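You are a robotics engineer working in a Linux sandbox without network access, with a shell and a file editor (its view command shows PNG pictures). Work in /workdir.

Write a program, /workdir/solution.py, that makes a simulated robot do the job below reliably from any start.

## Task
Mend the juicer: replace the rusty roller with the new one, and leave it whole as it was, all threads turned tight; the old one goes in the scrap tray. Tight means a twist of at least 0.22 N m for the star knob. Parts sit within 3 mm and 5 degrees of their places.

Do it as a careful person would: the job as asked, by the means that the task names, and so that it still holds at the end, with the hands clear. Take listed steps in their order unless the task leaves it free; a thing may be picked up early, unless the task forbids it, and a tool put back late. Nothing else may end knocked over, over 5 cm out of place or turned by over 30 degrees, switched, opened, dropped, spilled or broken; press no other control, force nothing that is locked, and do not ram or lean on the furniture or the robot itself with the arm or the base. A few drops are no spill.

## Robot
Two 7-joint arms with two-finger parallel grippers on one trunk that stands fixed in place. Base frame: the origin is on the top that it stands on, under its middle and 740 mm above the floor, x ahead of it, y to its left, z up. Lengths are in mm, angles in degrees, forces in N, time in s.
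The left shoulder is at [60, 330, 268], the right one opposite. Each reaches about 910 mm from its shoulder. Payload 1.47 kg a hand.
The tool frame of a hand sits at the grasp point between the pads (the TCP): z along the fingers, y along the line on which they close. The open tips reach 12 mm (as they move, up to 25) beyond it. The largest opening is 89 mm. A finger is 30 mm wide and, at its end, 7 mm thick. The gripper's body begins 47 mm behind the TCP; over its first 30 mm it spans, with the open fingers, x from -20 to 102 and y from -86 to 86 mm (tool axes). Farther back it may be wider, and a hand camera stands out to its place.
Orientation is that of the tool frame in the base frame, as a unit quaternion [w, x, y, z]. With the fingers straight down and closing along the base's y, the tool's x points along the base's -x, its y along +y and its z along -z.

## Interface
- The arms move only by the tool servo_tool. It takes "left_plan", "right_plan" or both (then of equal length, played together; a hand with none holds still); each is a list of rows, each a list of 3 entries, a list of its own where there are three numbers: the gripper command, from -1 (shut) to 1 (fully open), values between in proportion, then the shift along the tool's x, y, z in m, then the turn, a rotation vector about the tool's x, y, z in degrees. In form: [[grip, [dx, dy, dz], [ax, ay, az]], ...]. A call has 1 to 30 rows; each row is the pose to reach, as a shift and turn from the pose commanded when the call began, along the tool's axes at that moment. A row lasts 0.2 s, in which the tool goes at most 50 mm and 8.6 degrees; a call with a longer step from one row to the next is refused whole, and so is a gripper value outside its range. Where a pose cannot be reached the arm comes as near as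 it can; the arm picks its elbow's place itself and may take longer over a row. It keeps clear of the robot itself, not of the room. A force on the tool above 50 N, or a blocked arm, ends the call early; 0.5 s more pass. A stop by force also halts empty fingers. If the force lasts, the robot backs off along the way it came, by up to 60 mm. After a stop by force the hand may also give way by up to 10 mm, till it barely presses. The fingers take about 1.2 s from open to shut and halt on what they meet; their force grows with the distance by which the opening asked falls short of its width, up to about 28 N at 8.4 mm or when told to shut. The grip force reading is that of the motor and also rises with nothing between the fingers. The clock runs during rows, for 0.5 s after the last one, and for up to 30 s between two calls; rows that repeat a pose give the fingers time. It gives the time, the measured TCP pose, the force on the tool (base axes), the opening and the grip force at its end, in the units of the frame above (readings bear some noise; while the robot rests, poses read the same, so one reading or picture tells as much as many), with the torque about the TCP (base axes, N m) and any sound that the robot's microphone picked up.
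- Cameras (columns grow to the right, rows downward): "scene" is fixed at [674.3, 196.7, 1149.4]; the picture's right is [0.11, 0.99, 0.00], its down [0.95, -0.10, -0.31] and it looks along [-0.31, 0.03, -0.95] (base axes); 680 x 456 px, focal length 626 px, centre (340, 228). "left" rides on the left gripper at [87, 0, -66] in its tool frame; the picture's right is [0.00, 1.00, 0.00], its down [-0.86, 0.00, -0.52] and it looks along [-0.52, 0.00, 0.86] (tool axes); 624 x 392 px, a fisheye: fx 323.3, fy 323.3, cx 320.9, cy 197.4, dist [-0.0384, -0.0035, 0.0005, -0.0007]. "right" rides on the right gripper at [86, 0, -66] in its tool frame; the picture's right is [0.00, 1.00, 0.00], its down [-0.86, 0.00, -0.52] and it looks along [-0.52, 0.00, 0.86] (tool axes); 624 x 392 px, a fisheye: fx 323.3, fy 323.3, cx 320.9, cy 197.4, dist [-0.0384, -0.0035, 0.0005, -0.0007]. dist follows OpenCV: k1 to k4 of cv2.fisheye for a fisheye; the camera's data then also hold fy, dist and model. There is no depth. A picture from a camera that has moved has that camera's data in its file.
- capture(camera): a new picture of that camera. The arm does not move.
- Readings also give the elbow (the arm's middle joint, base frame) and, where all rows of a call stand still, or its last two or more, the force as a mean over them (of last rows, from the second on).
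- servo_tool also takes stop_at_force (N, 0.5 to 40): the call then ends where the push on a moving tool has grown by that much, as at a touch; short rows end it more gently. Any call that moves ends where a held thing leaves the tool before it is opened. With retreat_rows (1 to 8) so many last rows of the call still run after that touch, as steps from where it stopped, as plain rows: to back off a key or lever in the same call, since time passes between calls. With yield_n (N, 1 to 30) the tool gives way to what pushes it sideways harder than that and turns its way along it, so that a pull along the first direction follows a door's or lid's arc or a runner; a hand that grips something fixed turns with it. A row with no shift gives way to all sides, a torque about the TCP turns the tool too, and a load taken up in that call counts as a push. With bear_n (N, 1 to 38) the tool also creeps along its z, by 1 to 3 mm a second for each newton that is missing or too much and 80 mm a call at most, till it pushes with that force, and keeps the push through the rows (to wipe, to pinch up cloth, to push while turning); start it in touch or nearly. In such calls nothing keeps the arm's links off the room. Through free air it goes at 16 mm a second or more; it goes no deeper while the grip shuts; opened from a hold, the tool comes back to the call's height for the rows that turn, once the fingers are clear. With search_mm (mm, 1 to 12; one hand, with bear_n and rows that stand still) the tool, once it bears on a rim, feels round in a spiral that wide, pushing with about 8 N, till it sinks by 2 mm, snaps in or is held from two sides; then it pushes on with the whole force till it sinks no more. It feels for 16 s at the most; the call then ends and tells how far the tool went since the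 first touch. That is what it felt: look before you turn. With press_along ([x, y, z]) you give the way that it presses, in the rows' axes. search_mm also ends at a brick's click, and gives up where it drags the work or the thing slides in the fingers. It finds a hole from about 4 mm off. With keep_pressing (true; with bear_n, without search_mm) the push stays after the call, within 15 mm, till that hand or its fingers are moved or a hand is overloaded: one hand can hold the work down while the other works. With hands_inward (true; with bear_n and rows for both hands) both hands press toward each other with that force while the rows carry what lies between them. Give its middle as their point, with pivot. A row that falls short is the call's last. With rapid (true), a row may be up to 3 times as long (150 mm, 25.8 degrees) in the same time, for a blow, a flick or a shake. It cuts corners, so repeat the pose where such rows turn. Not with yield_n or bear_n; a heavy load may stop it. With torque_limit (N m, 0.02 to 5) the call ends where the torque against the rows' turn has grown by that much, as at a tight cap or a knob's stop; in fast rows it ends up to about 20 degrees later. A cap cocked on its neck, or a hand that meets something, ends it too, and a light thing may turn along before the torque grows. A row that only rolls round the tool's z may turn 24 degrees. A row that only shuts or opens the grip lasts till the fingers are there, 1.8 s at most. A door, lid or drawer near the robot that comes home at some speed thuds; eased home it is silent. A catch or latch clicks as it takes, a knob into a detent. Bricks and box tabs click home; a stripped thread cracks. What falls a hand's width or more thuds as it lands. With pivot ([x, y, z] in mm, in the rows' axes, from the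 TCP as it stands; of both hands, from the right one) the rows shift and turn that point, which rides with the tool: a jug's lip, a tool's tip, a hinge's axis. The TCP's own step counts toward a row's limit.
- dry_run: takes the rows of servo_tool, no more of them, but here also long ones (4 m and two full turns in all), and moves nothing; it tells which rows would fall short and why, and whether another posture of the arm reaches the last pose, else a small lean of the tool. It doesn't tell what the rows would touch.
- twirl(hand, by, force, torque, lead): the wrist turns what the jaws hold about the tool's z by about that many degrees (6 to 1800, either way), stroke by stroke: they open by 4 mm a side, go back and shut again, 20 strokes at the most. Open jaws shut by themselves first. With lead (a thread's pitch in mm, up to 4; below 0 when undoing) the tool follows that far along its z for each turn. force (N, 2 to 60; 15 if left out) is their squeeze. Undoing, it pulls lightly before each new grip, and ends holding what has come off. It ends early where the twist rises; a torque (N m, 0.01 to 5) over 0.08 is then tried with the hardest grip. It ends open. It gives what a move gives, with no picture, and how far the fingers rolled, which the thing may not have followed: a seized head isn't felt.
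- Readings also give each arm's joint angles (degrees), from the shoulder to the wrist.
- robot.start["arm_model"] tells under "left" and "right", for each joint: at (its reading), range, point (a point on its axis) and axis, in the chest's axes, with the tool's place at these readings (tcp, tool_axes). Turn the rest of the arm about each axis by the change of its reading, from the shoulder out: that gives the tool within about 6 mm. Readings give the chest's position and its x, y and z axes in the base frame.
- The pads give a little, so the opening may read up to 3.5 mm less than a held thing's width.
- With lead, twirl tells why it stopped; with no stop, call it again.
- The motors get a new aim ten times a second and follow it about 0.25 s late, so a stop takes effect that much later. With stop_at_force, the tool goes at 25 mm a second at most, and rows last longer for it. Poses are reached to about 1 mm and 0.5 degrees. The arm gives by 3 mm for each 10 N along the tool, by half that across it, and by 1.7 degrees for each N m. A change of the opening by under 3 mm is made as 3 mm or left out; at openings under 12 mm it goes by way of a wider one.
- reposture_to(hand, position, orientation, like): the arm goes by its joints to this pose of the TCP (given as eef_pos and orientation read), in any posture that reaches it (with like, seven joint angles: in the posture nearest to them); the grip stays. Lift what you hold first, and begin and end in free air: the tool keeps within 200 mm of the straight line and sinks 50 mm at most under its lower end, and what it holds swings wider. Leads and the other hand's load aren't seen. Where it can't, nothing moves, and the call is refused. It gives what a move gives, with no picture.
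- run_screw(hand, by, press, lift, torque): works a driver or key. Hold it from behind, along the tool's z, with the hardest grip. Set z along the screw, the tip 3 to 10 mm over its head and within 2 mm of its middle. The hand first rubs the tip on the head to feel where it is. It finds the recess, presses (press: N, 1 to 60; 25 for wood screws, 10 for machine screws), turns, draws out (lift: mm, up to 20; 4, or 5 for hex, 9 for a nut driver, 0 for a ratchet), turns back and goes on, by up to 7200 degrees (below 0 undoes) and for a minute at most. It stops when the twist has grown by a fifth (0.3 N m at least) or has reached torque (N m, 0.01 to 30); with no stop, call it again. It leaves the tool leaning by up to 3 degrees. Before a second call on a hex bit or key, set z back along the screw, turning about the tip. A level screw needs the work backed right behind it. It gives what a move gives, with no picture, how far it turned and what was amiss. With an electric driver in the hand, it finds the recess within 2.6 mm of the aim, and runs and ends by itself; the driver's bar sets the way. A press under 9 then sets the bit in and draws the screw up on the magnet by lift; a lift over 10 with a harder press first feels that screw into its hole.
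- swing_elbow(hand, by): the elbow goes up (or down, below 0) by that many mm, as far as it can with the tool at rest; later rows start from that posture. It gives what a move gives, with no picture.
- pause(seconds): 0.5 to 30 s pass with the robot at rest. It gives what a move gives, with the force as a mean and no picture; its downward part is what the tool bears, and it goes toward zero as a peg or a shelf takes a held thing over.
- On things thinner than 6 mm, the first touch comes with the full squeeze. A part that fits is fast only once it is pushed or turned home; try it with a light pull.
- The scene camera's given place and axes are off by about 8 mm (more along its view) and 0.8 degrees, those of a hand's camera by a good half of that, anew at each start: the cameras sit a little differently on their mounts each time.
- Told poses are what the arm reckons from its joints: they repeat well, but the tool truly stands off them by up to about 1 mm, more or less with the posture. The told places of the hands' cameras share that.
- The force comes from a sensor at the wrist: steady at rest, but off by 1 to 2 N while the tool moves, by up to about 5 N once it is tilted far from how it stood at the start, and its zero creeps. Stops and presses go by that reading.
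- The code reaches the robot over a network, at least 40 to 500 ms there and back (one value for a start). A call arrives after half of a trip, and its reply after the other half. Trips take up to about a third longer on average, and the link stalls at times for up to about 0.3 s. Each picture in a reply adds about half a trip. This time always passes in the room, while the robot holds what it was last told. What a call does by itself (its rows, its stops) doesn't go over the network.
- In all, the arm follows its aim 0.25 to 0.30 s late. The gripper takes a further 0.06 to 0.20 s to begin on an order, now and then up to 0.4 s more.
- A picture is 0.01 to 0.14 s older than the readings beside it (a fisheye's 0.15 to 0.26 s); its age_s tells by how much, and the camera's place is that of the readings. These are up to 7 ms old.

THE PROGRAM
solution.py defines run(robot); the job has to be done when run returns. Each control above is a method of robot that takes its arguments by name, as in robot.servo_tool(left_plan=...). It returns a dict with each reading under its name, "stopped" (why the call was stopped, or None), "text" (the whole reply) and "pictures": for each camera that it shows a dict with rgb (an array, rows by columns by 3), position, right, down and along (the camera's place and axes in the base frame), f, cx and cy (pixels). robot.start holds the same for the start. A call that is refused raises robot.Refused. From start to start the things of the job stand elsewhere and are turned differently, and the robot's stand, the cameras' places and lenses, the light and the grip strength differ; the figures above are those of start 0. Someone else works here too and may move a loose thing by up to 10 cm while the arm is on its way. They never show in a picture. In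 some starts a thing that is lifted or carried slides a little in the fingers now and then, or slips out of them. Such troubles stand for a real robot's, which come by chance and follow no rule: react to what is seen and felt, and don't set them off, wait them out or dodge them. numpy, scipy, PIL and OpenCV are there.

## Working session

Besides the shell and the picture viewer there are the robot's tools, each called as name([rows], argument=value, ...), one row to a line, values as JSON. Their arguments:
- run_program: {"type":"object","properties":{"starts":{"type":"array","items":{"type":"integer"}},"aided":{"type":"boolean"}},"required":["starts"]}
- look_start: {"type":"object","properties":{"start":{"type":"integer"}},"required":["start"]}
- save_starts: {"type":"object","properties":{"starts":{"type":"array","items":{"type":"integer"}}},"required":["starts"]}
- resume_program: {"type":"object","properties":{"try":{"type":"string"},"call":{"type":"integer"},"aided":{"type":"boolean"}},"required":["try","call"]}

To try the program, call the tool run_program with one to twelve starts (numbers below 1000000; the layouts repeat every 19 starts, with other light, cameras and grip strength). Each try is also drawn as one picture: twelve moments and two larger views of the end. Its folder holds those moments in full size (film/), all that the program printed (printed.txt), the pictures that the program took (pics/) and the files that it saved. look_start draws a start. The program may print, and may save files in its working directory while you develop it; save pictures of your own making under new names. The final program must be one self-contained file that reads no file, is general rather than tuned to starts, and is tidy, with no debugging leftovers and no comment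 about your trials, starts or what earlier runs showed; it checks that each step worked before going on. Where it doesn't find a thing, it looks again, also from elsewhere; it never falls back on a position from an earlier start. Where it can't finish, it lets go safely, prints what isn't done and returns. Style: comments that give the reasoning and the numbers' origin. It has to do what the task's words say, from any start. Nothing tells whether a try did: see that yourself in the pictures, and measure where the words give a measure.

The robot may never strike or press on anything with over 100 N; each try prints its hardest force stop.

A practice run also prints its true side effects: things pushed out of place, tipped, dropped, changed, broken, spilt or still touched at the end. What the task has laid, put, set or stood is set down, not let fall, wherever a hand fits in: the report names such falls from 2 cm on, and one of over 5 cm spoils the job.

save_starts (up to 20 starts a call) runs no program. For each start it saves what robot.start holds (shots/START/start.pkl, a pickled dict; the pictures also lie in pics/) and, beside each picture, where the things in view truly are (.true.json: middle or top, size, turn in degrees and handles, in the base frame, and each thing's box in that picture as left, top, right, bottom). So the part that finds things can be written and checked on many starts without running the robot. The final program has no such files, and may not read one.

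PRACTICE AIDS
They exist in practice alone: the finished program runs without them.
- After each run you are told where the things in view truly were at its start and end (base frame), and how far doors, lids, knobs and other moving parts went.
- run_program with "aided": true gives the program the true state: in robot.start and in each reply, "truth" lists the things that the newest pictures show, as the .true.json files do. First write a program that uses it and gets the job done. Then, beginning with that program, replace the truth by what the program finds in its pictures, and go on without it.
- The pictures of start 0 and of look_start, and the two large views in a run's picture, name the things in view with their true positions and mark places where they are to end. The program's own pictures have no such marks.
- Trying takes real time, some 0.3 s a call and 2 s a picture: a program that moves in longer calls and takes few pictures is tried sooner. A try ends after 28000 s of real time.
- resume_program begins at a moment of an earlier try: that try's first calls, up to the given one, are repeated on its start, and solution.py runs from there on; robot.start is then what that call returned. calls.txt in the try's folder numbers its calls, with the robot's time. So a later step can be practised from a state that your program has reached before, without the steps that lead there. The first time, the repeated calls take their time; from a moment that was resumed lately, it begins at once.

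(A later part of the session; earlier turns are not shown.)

```bash
cd /workdir && ls -la . src dev tmp runs && cat src/a_geometry.py && cat src/k_kin.py && cat dev/xlib.py
```

```text
.:
total 44
drwxr-xr-x  9 agent agent 4096 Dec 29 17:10 .
drwxr-xr-x 22 root  root  4096 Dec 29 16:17 ..
drwxr-xr-x  2 agent agent 4096 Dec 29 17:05 dev
drwxr-xr-x  2 agent agent 4096 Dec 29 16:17 pics
drwxr-xr-x  8 agent agent 4096 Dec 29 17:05 runs
drwxr-xr-x 21 agent agent 4096 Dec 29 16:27 shots
-rw-r--r--  1 agent agent 4402 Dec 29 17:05 solution.py
drwxr-xr-x  2 agent agent 4096 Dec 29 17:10 src
drwxr-xr-x  3 agent agent 4096 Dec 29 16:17 start0
drwxr-xr-x  2 agent agent 4096 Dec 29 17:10 tmp

dev:
total 32
drwxr-xr-x 2 agent agent 4096 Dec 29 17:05 .
drwxr-xr-x 9 agent agent 4096 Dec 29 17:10 ..
-rw-r--r-- 1 agent agent 1053 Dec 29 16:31 e1.py
-rw-r--r-- 1 agent agent 1586 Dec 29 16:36 e2.py
-rw-r--r-- 1 agent agent 2436 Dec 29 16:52 e3.py
-rw-r--r-- 1 agent agent 2105 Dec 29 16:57 e4.py
-rw-r--r-- 1 agent agent 1485 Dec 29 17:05 e5.py
-rw-r--r-- 1 agent agent 2917 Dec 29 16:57 xlib.py

runs:
total 32
drwxr-xr-x 8 agent agent 4096 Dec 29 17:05 .
drwxr-xr-x 9 agent agent 4096 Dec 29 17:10 ..
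drwxr-xr-x 4 agent agent 4096 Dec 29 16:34 002_start4
drwxr-xr-x 4 agent agent 4096 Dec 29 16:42 003_start4
drwxr-xr-x 4 agent agent 4096 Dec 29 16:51 004_start4
drwxr-xr-x 4 agent agent 4096 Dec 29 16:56 005_start4
drwxr-xr-x 4 agent agent 4096 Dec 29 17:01 006_start4
drwxr-xr-x 4 agent agent 4096 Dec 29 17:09 007_start4

src:
total 20
drwxr-xr-x 2 agent agent 4096 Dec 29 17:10 .
drwxr-xr-x 9 agent agent 4096 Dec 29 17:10 ..
-rw-r--r-- 1 agent agent 5400 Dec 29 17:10 a_geometry.py
-rw-r--r-- 1 agent agent 2194 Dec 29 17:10 k_kin.py

tmp:
total 17528
drwxr-xr-x 2 agent agent    4096 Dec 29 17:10 .
drwxr-xr-x 9 agent agent    4096 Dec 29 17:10 ..
-rw-r--r-- 1 agent agent 1717490 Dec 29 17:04 a.png
-rw-r--r-- 1 agent agent 1156695 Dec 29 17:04 b.png
-rw-r--r-- 1 agent agent 3207356 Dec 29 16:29 h0.png
-rw-r--r-- 1 agent agent 3088568 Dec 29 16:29 h1.png
-rw-r--r-- 1 agent agent    1160 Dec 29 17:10 kt.py
-rw-r--r-- 1 agent agent 2764339 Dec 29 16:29 m0.png
-rw-r--r-- 1 agent agent 2603346 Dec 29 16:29 m1.png
-rw-r--r-- 1 agent agent 2843892 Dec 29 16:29 m2.png
-rw-r--r-- 1 agent agent  517107 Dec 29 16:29 m3.png
-rw-r--r-- 1 agent agent     907 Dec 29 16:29 mont.py
-rw-r--r-- 1 agent agent    1492 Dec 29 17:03 ortho.py
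-rw-r--r-- 1 agent agent     572 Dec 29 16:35 sheet.py
-rw-r--r-- 1 agent agent     921 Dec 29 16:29 z.py
# ---------------------------------------------------------------------------
# Geometry
# ---------------------------------------------------------------------------

UP = np.array([0.0, 0.0, 1.0])


def unit(v):
    return v / np.linalg.norm(v)


def wrap(angle):
    return (angle + 180.0) % 360.0 - 180.0


def bearing(v):
    return math.degrees(math.atan2(v[1], v[0]))


def level(angle):
    """The level unit vector with this bearing."""
    return np.array([math.cos(math.radians(angle)), math.sin(math.radians(angle)), 0.0])


def turn(axis, angle):
    x, y, z = axis
    cross = np.array([[0.0, -z, y], [z, 0.0, -x], [-y, x, 0.0]])
    a = math.radians(angle)
    return np.eye(3) + math.sin(a) * cross + (1.0 - math.cos(a)) * cross @ cross


def turn_vector(matrix):
    return Rotation.from_matrix(matrix).as_rotvec(degrees=True)


class Frame:
    """A rigid pose: its axes (as columns) and its origin."""

    def __init__(self, origin=(0.0, 0.0, 0.0), axes=None):
        self.p = np.array(origin, float)
        self.R = np.eye(3) if axes is None else np.array(axes, float)

    def __call__(self, points):
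        return np.asarray(points, float) @ self.R.T + self.p

    def __mul__(self, other):
        return Frame(self(other.p), self.R @ other.R)

    def local(self, points):
        return (np.asarray(points, float) - self.p) @ self.R

    def inverse(self):
        return Frame(-self.R.T @ self.p, self.R.T)

    def shifted(self, by):
        return Frame(self.p + by, self.R)

    def nudged(self, six):
        """Shifted by six[:3] mm and turned by six[3:] degrees, in its own axes."""
        return self * Frame(six[:3], Rotation.from_rotvec(six[3:], degrees=True).as_matrix())

    @property
    def yaw(self):
        return bearing(self.R[:, 0])


def upright(origin, yaw=0.0):
    return Frame(origin, turn(UP, yaw))


def pointing(origin, axis):
    """A frame whose z is this axis and whose y is level."""
    axis = unit(np.asarray(axis, float))
    y = np.cross(UP, axis)
    y = unit(y) if np.linalg.norm(y) > 1e-6 else np.array([0.0, 1.0, 0.0])
    return Frame(origin, np.column_stack([np.cross(y, axis), y, axis]))


def hand_pose(point, heading, tilt=0.0):
    """The tool with its fingers down and its camera toward this bearing.

    A tilt about the closing line raises the camera's side.
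    """
    x = level(heading)
    axes = np.column_stack([x, np.cross(-UP, x), -UP])
    return Frame(point, axes @ turn((0.0, 1.0, 0.0), tilt))


def heading_of(pose):
    return bearing(np.cross(pose.R[:, 1], -UP))


def tilt_of(pose):
    return math.degrees(math.atan2(pose.R[:, 2] @ level(heading_of(pose)), -pose.R[2, 2]))


class Solid:
    """A box, or a cylinder along its own z, with the name of its paint."""

    def __init__(self, frame, half, is_round, paint):
        self.frame, self.half = frame, np.array(half, float)
        self.is_round, self.paint = is_round, paint

    def placed(self, frame):
        return Solid(frame * self.frame, self.half, self.is_round, self.paint)

    def grown(self, by):
        return Solid(self.frame, self.half + by, self.is_round, self.paint)

    def distance(self, points):
        """How far the points lie outside the surface (below zero inside)."""
        q = np.abs(self.frame.local(points))
        if self.is_round:
            q = np.stack([np.hypot(q[..., 0], q[..., 1]), q[..., 2]], -1) - self.half[1:]
        else:
            q = q - self.half
        return np.linalg.norm(np.maximum(q, 0.0), axis=-1) + np.minimum(q.max(-1), 0.0)

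    def depth(self, eye, rays):
        """How far each unit ray from the eye goes till it enters (inf for a miss)."""
        out = np.full(len(rays), np.inf)
        to = self.frame.p - eye
        slack = to @ to - self.half @ self.half
        near = np.flatnonzero(rays @ to > math.sqrt(slack)) if slack > 0 else np.arange(len(rays))
        o, d = self.frame.local(eye), rays[near] @ self.frame.R + 1e-9
        first, second = (-self.half - o) / d, (self.half - o) / d
        enter, leave = np.minimum(first, second).max(1), np.maximum(first, second).min(1)
        if self.is_round:
            a, b = (d[:, :2] ** 2).sum(1), d[:, :2] @ o[:2]
            square = b * b - a * (o[:2] @ o[:2] - self.half[0] ** 2)
            root = np.sqrt(np.maximum(square, 0.0))
            enter = np.maximum(enter, (-b - root) / a)
            leave = np.where(square > 0, np.minimum(leave, (root - b) / a), -1.0)
        hit = (enter < leave) & (leave > 0)
        out[near[hit]] = np.maximum(enter[hit], 0.0)
        return out


def box(xs, ys, zs, paint):
    spans = np.array([xs, ys, zs], float)
    return Solid(Frame(spans.mean(1)), np.ptp(spans, axis=1) / 2, False, paint)


def post(x, y, radius, zs, paint):
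    return Solid(Frame((x, y, np.mean(zs))), (radius, radius, np.ptp(zs) / 2), True, paint)


def rod(a, b, radius, paint):
    a, b = np.asarray(a, float), np.asarray(b, float)
    half = (radius, radius, np.linalg.norm(b - a) / 2)
    return Solid(pointing((a + b) / 2, b - a), half, True, paint)


def placed(solids, frame):
    return [solid.placed(frame) for solid in solids]


def clearance(solids, points, radii=0.0):
    """For each ball, the gap to the nearest of the solids."""
    gaps = np.full(np.shape(points)[:-1], 1e4)
    for solid in solids:
        gaps = np.minimum(gaps, solid.distance(points))
    return gaps - radii
class Linkage:
    """One arm's joints, from robot.start["arm_model"], in the base frame."""

    def __init__(self, model, chest):
        self.zero = np.array(model["at"], float)
        self.range = np.array(model["range"], float)
        self.points = chest(model["point"])
        self.axes = [unit(chest.R @ axis) for axis in np.array(model["axis"], float)]
        self.tool = chest * Frame(model["tcp"], np.array(model["tool_axes"], float).T)
        self.shoulder = self.points[0]

    def forward(self, joints):
        """The tool's pose, and each joint's point and axis."""
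        R, p = np.eye(3), np.zeros(3)
        points, axes = np.empty((7, 3)), np.empty((7, 3))
        for i, angle in enumerate(joints - self.zero):
            points[i], axes[i] = R @ self.points[i] + p, R @ self.axes[i]
            R = R @ turn(self.axes[i], angle)
            p = points[i] - R @ self.points[i]
        return Frame(p, R) * self.tool, points, axes

    def follow(self, joints, pose, margin=1.5):
        """The joints after a short step to the pose, or None if it is out of reach.

        The arm's own controller takes the least joint motion, and so does this.
        """
        low, high = self.range[:, 0] + margin, self.range[:, 1] - margin
        low, high = np.minimum(low, joints), np.maximum(high, joints)
        for _ in range(6):
            tool, points, axes = self.forward(joints)
            spin = pose.R @ tool.R.T
            spin = np.array([spin[2, 1] - spin[1, 2], spin[0, 2] - spin[2, 0], spin[1, 0] - spin[0, 1]])
            error = np.concatenate([(pose.p - tool.p) / 300.0, spin / 2])
            if np.linalg.norm(error) < 0.002:
                return joints
            jacobian = np.vstack([np.cross(axes, tool.p - points).T / 300.0, axes.T])
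            for _ in range(2):
                step = jacobian.T @ np.linalg.solve(jacobian @ jacobian.T + 1e-4 * np.eye(6), error)
                moved = joints + np.degrees(step)
                stuck = (moved < low) | (moved > high)
                if not stuck.any():
                    break
                jacobian[:, stuck] = 0.0
            joints = np.clip(moved, low, high)
        return None
import numpy as np, pickle, time
from scipy.spatial.transform import Rotation as Rot
np.set_printoptions(precision=2, suppress=True, linewidth=160)
def rz(d): return Rot.from_euler('z', d, degrees=True).as_matrix()
def down(yaw):
    """tool x along heading yaw, z down"""
    c,s=np.cos(np.radians(yaw)),np.sin(np.radians(yaw))
    return np.array([[c,s,0],[s,-c,0],[0,0,-1.]])
class X:
    def __init__(s, robot, hand):
        s.r=robot; s.h=hand; s.last=robot.start; s.g=1.0; s.log=[]; s.truth=robot.start.get('truth')
    def note(s, rep, tag=''):
        if s.h+'_eef_pos' in rep: s.last=rep
        if rep.get('truth'): s.truth=rep['truth']
        h=s.h; L=s.last
        print(f"{tag:14s} t={L['t']:.1f} p={L[h+'_eef_pos']} yaw={s.yaw():.1f} F={L[h+'_ft_force']} T={L[h+'_wrist_torque']} op={L[h+'_opening']} gf={L[h+'_grasp_force']} q={np.round(L[h+'_joint angles']).astype(int)} stop={rep.get('stopped')}")
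        return rep
    def p(s): return np.array(s.last[s.h+'_eef_pos'],float)
    def R(s):
        w,x,y,z=s.last[s.h+'_orientation']; return Rot.from_quat([x,y,z,w]).as_matrix()
    def yaw(s):
        R=s.R(); return np.degrees(np.arctan2(R[1,0],R[0,0]))
    def rows(s, rows, tag='rows', **k):
        return s.note(s.r.servo_tool(**{s.h+'_plan':rows}, **k), tag)
    def go(s, p, R=None, step=40, astep=8, tag='go', **k):
        while True:
            p0,R0=s.p(),s.R()
            d=R0.T@(np.array(p,float)-p0)
            rv=np.zeros(3) if R is None else Rot.from_matrix(R0.T@R).as_rotvec(degrees=True)
            n=max(1,int(np.ceil(max(np.linalg.norm(d)/step,np.linalg.norm(rv)/astep))))
            rows=[[s.g,list(d*i/n/1000),list(rv*i/n)] for i in range(1,min(n,30)+1)]
            rep=s.rows(rows,tag,**k)
            if n<=30 or rep['stopped']: return rep
    def grip(s, mm):
        s.g=float(np.clip(mm/89*2-1,-1,1))
        return s.rows([[s.g,[0,0,0],[0,0,0]]],'grip')
    def shot(s, name, cam=None):
        cam=cam or s.h
        rep=s.r.capture(camera=cam)
        if rep.get('truth'): s.truth=rep['truth']
        s.log.append(dict(name=name,cam=cam,pic=rep['pictures'][cam],read={k:v for k,v in s.last.items() if k not in('pictures','arm_model')},truth=rep.get('truth')))
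        pickle.dump(s.log,open('shots.pkl','wb'))
        return rep
    def find(s,name,truth=None):
        t=truth or s.truth
        if isinstance(t,dict): t=t['things']
        return [x for x in t if x['name']==name]

    def fine(s,p,R,n=3,tol=0.3):
        s.go(p,R)
        for i in range(n):
            if np.linalg.norm(s.p()-p)<tol: break
            s.go(p,R,tag='fine')
    def tr(s,*names):
        for n in names:
            for t in s.find(n): print('   TRUTH',t['name'],t.get('centre'),t.get('yaw'),t.get('tilt'))
def lean(head, tilt):
    """tool x heading `head`, tilted so that the camera side rises"""
    return down(head)@Rot.from_euler('y',tilt,degrees=True).as_matrix()
```

View /workdir/start0/pics/000_scene.png

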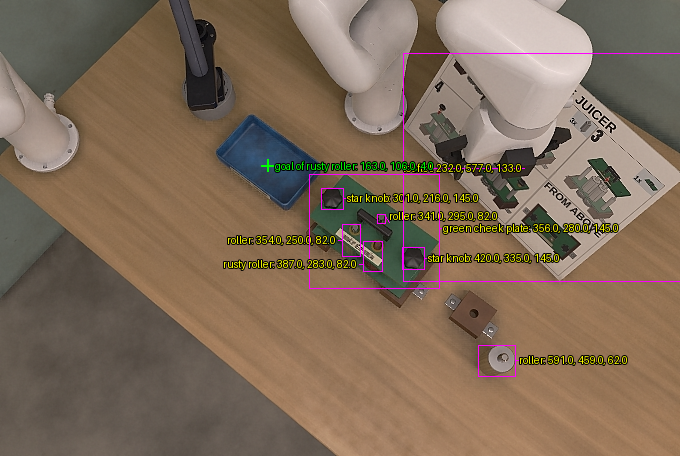

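View /workdir/start0/pics/000_left.png

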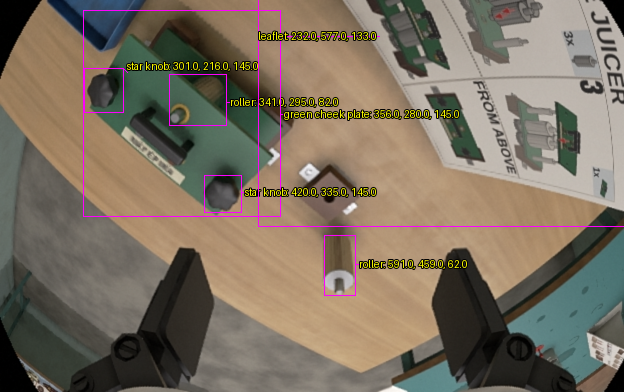

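```bash
cd /workdir && cat tmp/sheet.py tmp/ortho.py tmp/kt.py; for r in runs/*; do python3 - <<E
import pickle,os
p='$r/shots.pkl'
if os.path.exists(p):
    s=pickle.load(open(p,'rb')); print('$r',[(i,x['name'],x['cam']) for i,x in enumerate(s)])
E
done; cat shots/4/pics/*scene.true.json | head -120; ls shots/4/pics
```

```text
import sys,pickle,numpy as np,cv2
f=sys.argv[1]; out=sys.argv[2]; cols=int(sys.argv[3]); k=float(sys.argv[4]); sel=sys.argv[5:]
L=pickle.load(open(f,'rb'))
ims=[]
for i,e in enumerate(L):
    if sel and str(i) not in sel: continue
    im=e['pic']['rgb'][:,:,::-1].copy()
    im=cv2.resize(im,(int(624*k),int(392*k)),interpolation=cv2.INTER_CUBIC)
    cv2.putText(im,f"{i} {e['name']}",(10,24),0,0.7,(0,255,255),2); ims.append(im)
while len(ims)%cols: ims.append(np.zeros_like(ims[0]))
cv2.imwrite(out,np.vstack([np.hstack(ims[i:i+cols]) for i in range(0,len(ims),cols)]))
import pickle, numpy as np, cv2, json
def proj(p,P):
    d=P-p['position']; x=d@p['right']; y=d@p['down']; z=d@p['along']
    return np.stack([p['cx']+p['f']*x/z,p['cy']+p['f']*y/z],-1),z
ims=[]
for i in (0,3,11,14,1,12):
    S=pickle.load(open(f'shots/{i}/start.pkl','rb'))
    t=json.load(open(f'shots/{i}/pics/000_scene.true.json'))['things']
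    k=[np.array(x['centre']) for x in t if x['name']=='star knob']; c=(k[0]+k[1])/2; c[2]=0
    yaw=np.radians([x['yaw'] for x in t if x['name']=='green cheek plate'][0]); u=np.array([np.cos(yaw),np.sin(yaw),0]); v=np.array([-u[1],u[0],0])
    U,V=np.meshgrid(np.arange(-1000,1000,2.),np.arange(700,-500,-2.))
    P=c+U[...,None]*u+V[...,None]*v
    uv,z=proj(S['pictures']['scene'],P); uv[z<50]=-10
    im=cv2.remap(S['pictures']['scene']['rgb'][:,:,::-1].copy(),uv[...,0].astype('f4'),uv[...,1].astype('f4'),cv2.INTER_LINEAR)
    for a in range(-1000,1000,200):
        cv2.line(im,((a+1000)//2,0),((a+1000)//2,600),(255,255,0),1); cv2.putText(im,str(a),((a+1000)//2+2,595),0,.4,(255,255,255))
    for b in range(-400,700,200):
        cv2.line(im,(0,(700-b)//2),(1000,(700-b)//2),(255,255,0),1); cv2.putText(im,str(b),(2,(700-b)//2-2),0,.4,(255,255,255))
    for q in ([60,330,0],[60,-330,0],[0,0,0]):
        d=np.array(q)-c; cv2.circle(im,(int((d@u+1000)/2),int((700-d@v)/2)),5,(0,0,255),-1)
    cv2.putText(im,str(i),(10,30),0,1,(0,255,255),2)
    ims.append(im)
cv2.imwrite('tmp/a.png',np.vstack([np.hstack(ims[i:i+2]) for i in (0,2,4)]))
import math,numpy as np,pickle,re
from scipy.spatial.transform import Rotation
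exec(open('src/a_geometry.py').read()); exec(open('src/k_kin.py').read())
np.set_printoptions(precision=1,suppress=True,linewidth=150)
S=pickle.load(open('shots/4/start.pkl','rb'))
K=Linkage(S['arm_model']['right'],Frame(S['chest position'],np.array(S['chest axes']).T))
print(K.tool.p,S['right_eef_pos'],K.tool.R, S['right_orientation'])
for f in ('runs/005_start4/printed.txt','runs/006_start4/printed.txt'):
  prev=None
  for l in open(f):
    m=re.search(r'p=\[(.*?)\] yaw=(\S+).*q=\[(.*?)\]',l)
    if not m or 'left' in l: continue
    p=np.array(eval('['+m[1]+']')); yaw=float(m[2]); q=np.array(m[3].split(),float)
    T,_,_=K.forward(q)
    if prev is not None and l.startswith('go') and np.abs(q-prev[0]).max()>15:
        q0,T0=prev; qq=q0.copy()
        dh=wrap(heading_of(T)-heading_of(T0))
        for s in np.linspace(0,1,30)[1:]:
            qq=K.follow(qq,hand_pose(T0.p+(T.p-T0.p)*s,heading_of(T0)+dh*s,tilt_of(T0)+(tilt_of(T)-tilt_of(T0))*s))
            if qq is None: break
        print(T.p-p,round(tilt_of(T)),q-q0, None if qq is None else qq-q)
    prev=q,T
runs/002_start4 [(0, 'top45', 'right'), (1, 'top-45', 'right'), (2, 'top-125', 'right'), (3, 'knob', 'right'), (4, 'knob2', 'right'), (5, 'knob3', 'right'), (6, 'tw0', 'right'), (7, 'tw1', 'right'), (8, 'tw2', 'right'), (9, 's', 'scene')]
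runs/003_start4 [(0, 'knob up', 'right'), (1, 'knob low', 'right'), (2, 'knob down', 'right'), (3, 'knob left', 'right'), (4, 'stud', 'right'), (5, 'stud2', 'right'), (6, 'k1', 'right'), (7, 'k3', 'right'), (8, 'k5', 'right'), (9, 'k7', 'right'), (10, 'off', 'right')]
runs/004_start4 [(0, 'pull', 'right'), (1, 'knob up', 'right'), (2, 'plate a', 'right'), (3, 'plate b', 'right'), (4, 'plate c', 'right'), (5, 'plate d', 'right'), (6, 'plate e', 'right'), (7, 'plate f', 'right'), (8, 's', 'scene'), (9, 'plate down', 'right'), (10, 'plate left', 'right'), (11, 'open a', 'right'), (12, 'open b', 'right'), (13, 'open c', 'right'), (14, 'open d', 'right'), (15, 'gripped', 'right'), (16, 'lifted', 'right'), (17, 's', 'scene'), (18, 'high', 'right')]
runs/005_start4 [(0, 'knob up', 'right'), (1, 'plate a', 'right'), (2, 'plate b', 'right'), (3, 'plate c', 'right'), (4, 'plate d', 'right'), (5, 'plate e', 'right'), (6, 'plate f', 'right'), (7, 's', 'scene'), (8, 'plate down', 'right'), (9, 'plate left', 'right'), (10, 'open a', 'right'), (11, 'open b', 'right'), (12, 'open c', 'right'), (13, 'open d', 'right'), (14, 'gripped', 'right'), (15, 'lifted', 'right'), (16, 's', 'scene'), (17, 'high', 'right')]
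runs/006_start4 [(0, 'over tray', 'right'), (1, 'tilted', 'right'), (2, 's', 'scene'), (3, 'touch', 'right'), (4, 'piv45', 'right'), (5, 'piv60', 'right'), (6, 'piv75', 'right'), (7, 'open', 'right'), (8, 'left', 'right'), (9, 'tray', 'right'), (10, 'new a', 'right'), (11, 'new b', 'right'), (12, 'new c', 'right'), (13, 'new d', 'right'), (14, 'new e', 'right'), (15, 'over', 'right')]
runs/007_start4 [(0, 'above', 'right'), (1, 'in', 'right')]
{"time_s": 0.0, "things": [{"name": "roller", "centre": [285.0, -318.0, 82.0], "size": [44.0, 44.0, 124.0], "yaw": -45.0, "tilt": 0, "foot_top_z": [20.0, 144.0], "box": [324, 274, 339, 320]}, {"name": "roller", "centre": [478.0, -310.0, 62.0], "size": [44.0, 44.0, 124.0], "yaw": -65.0, "tilt": 0, "foot_top_z": [0.0, 124.0], "box": [418, 293, 444, 341]}, {"name": "roller", "centre": [330.0, -306.0, 82.0], "size": [44.0, 44.0, 124.0], "yaw": -45.0, "tilt": 0, "foot_top_z": [20.0, 144.0]}, {"name": "green cheek plate", "centre": [316.0, -321.0, 145.0], "size": [200.0, 99.0, 44.0], "yaw": -45.0, "tilt": 0, "foot_top_z": [123.0, 167.0], "box": [303, 248, 402, 328]}, {"name": "star knob", "centre": [252.0, -266.0, 145.0], "size": [34.0, 34.0, 28.0], "yaw": -45.0, "tilt": 0, "foot_top_z": [131.0, 159.0], "box": [317, 246, 333, 264]}, {"name": "star knob", "centre": [370.0, -385.0, 145.0], "size": [34.0, 34.0, 28.0], "yaw": -45.0, "tilt": 0, "foot_top_z": [131.0, 159.0], "box": [364, 294, 382, 314]}, {"name": "rusty roller", "centre": [318.0, -352.0, 82.0], "size": [44.0, 44.0, 124.0], "yaw": -45.0, "tilt": 0, "foot_top_z": [20.0, 144.0], "box": [337, 288, 358, 335]}, {"name": "cane scrap", "top": [141.0, -127.0, 4.0], "size": [174.0, 104.0], "yaw": -45.0}, {"name": "leaflet", "centre": [625.0, -125.0, 133.0], "size": [420.0, 193.0, 265.0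], "yaw": -54.0, "tilt": 0, "foot_top_z": [0.0, 265.0], "box": [420, 139, 622, 370]}, {"name": "scrap tray", "centre": [141.0, -127.0, 18.0], "size": [180.0, 110.0, 36.0], "yaw": -45.0, "tilt": 0, "foot_top_z": [0.0, 36.0], "box": [256, 223, 320, 288]}]}000_left.json
000_left.png
000_left.true.json
000_right.json
000_right.png
000_right.true.json
000_scene.json
000_scene.png
000_scene.true.json
```

```bash
cd /workdir && python3 tmp/sheet.py runs/005_start4/shots.pkl tmp/a.png 3 1 1 2 3 4 5 6 8 9 10 11 12 13 && python3 tmp/sheet.py runs/002_start4/shots.pkl tmp/b.png 2 1.5 0 1 2 3
```

```text
(no output)
```

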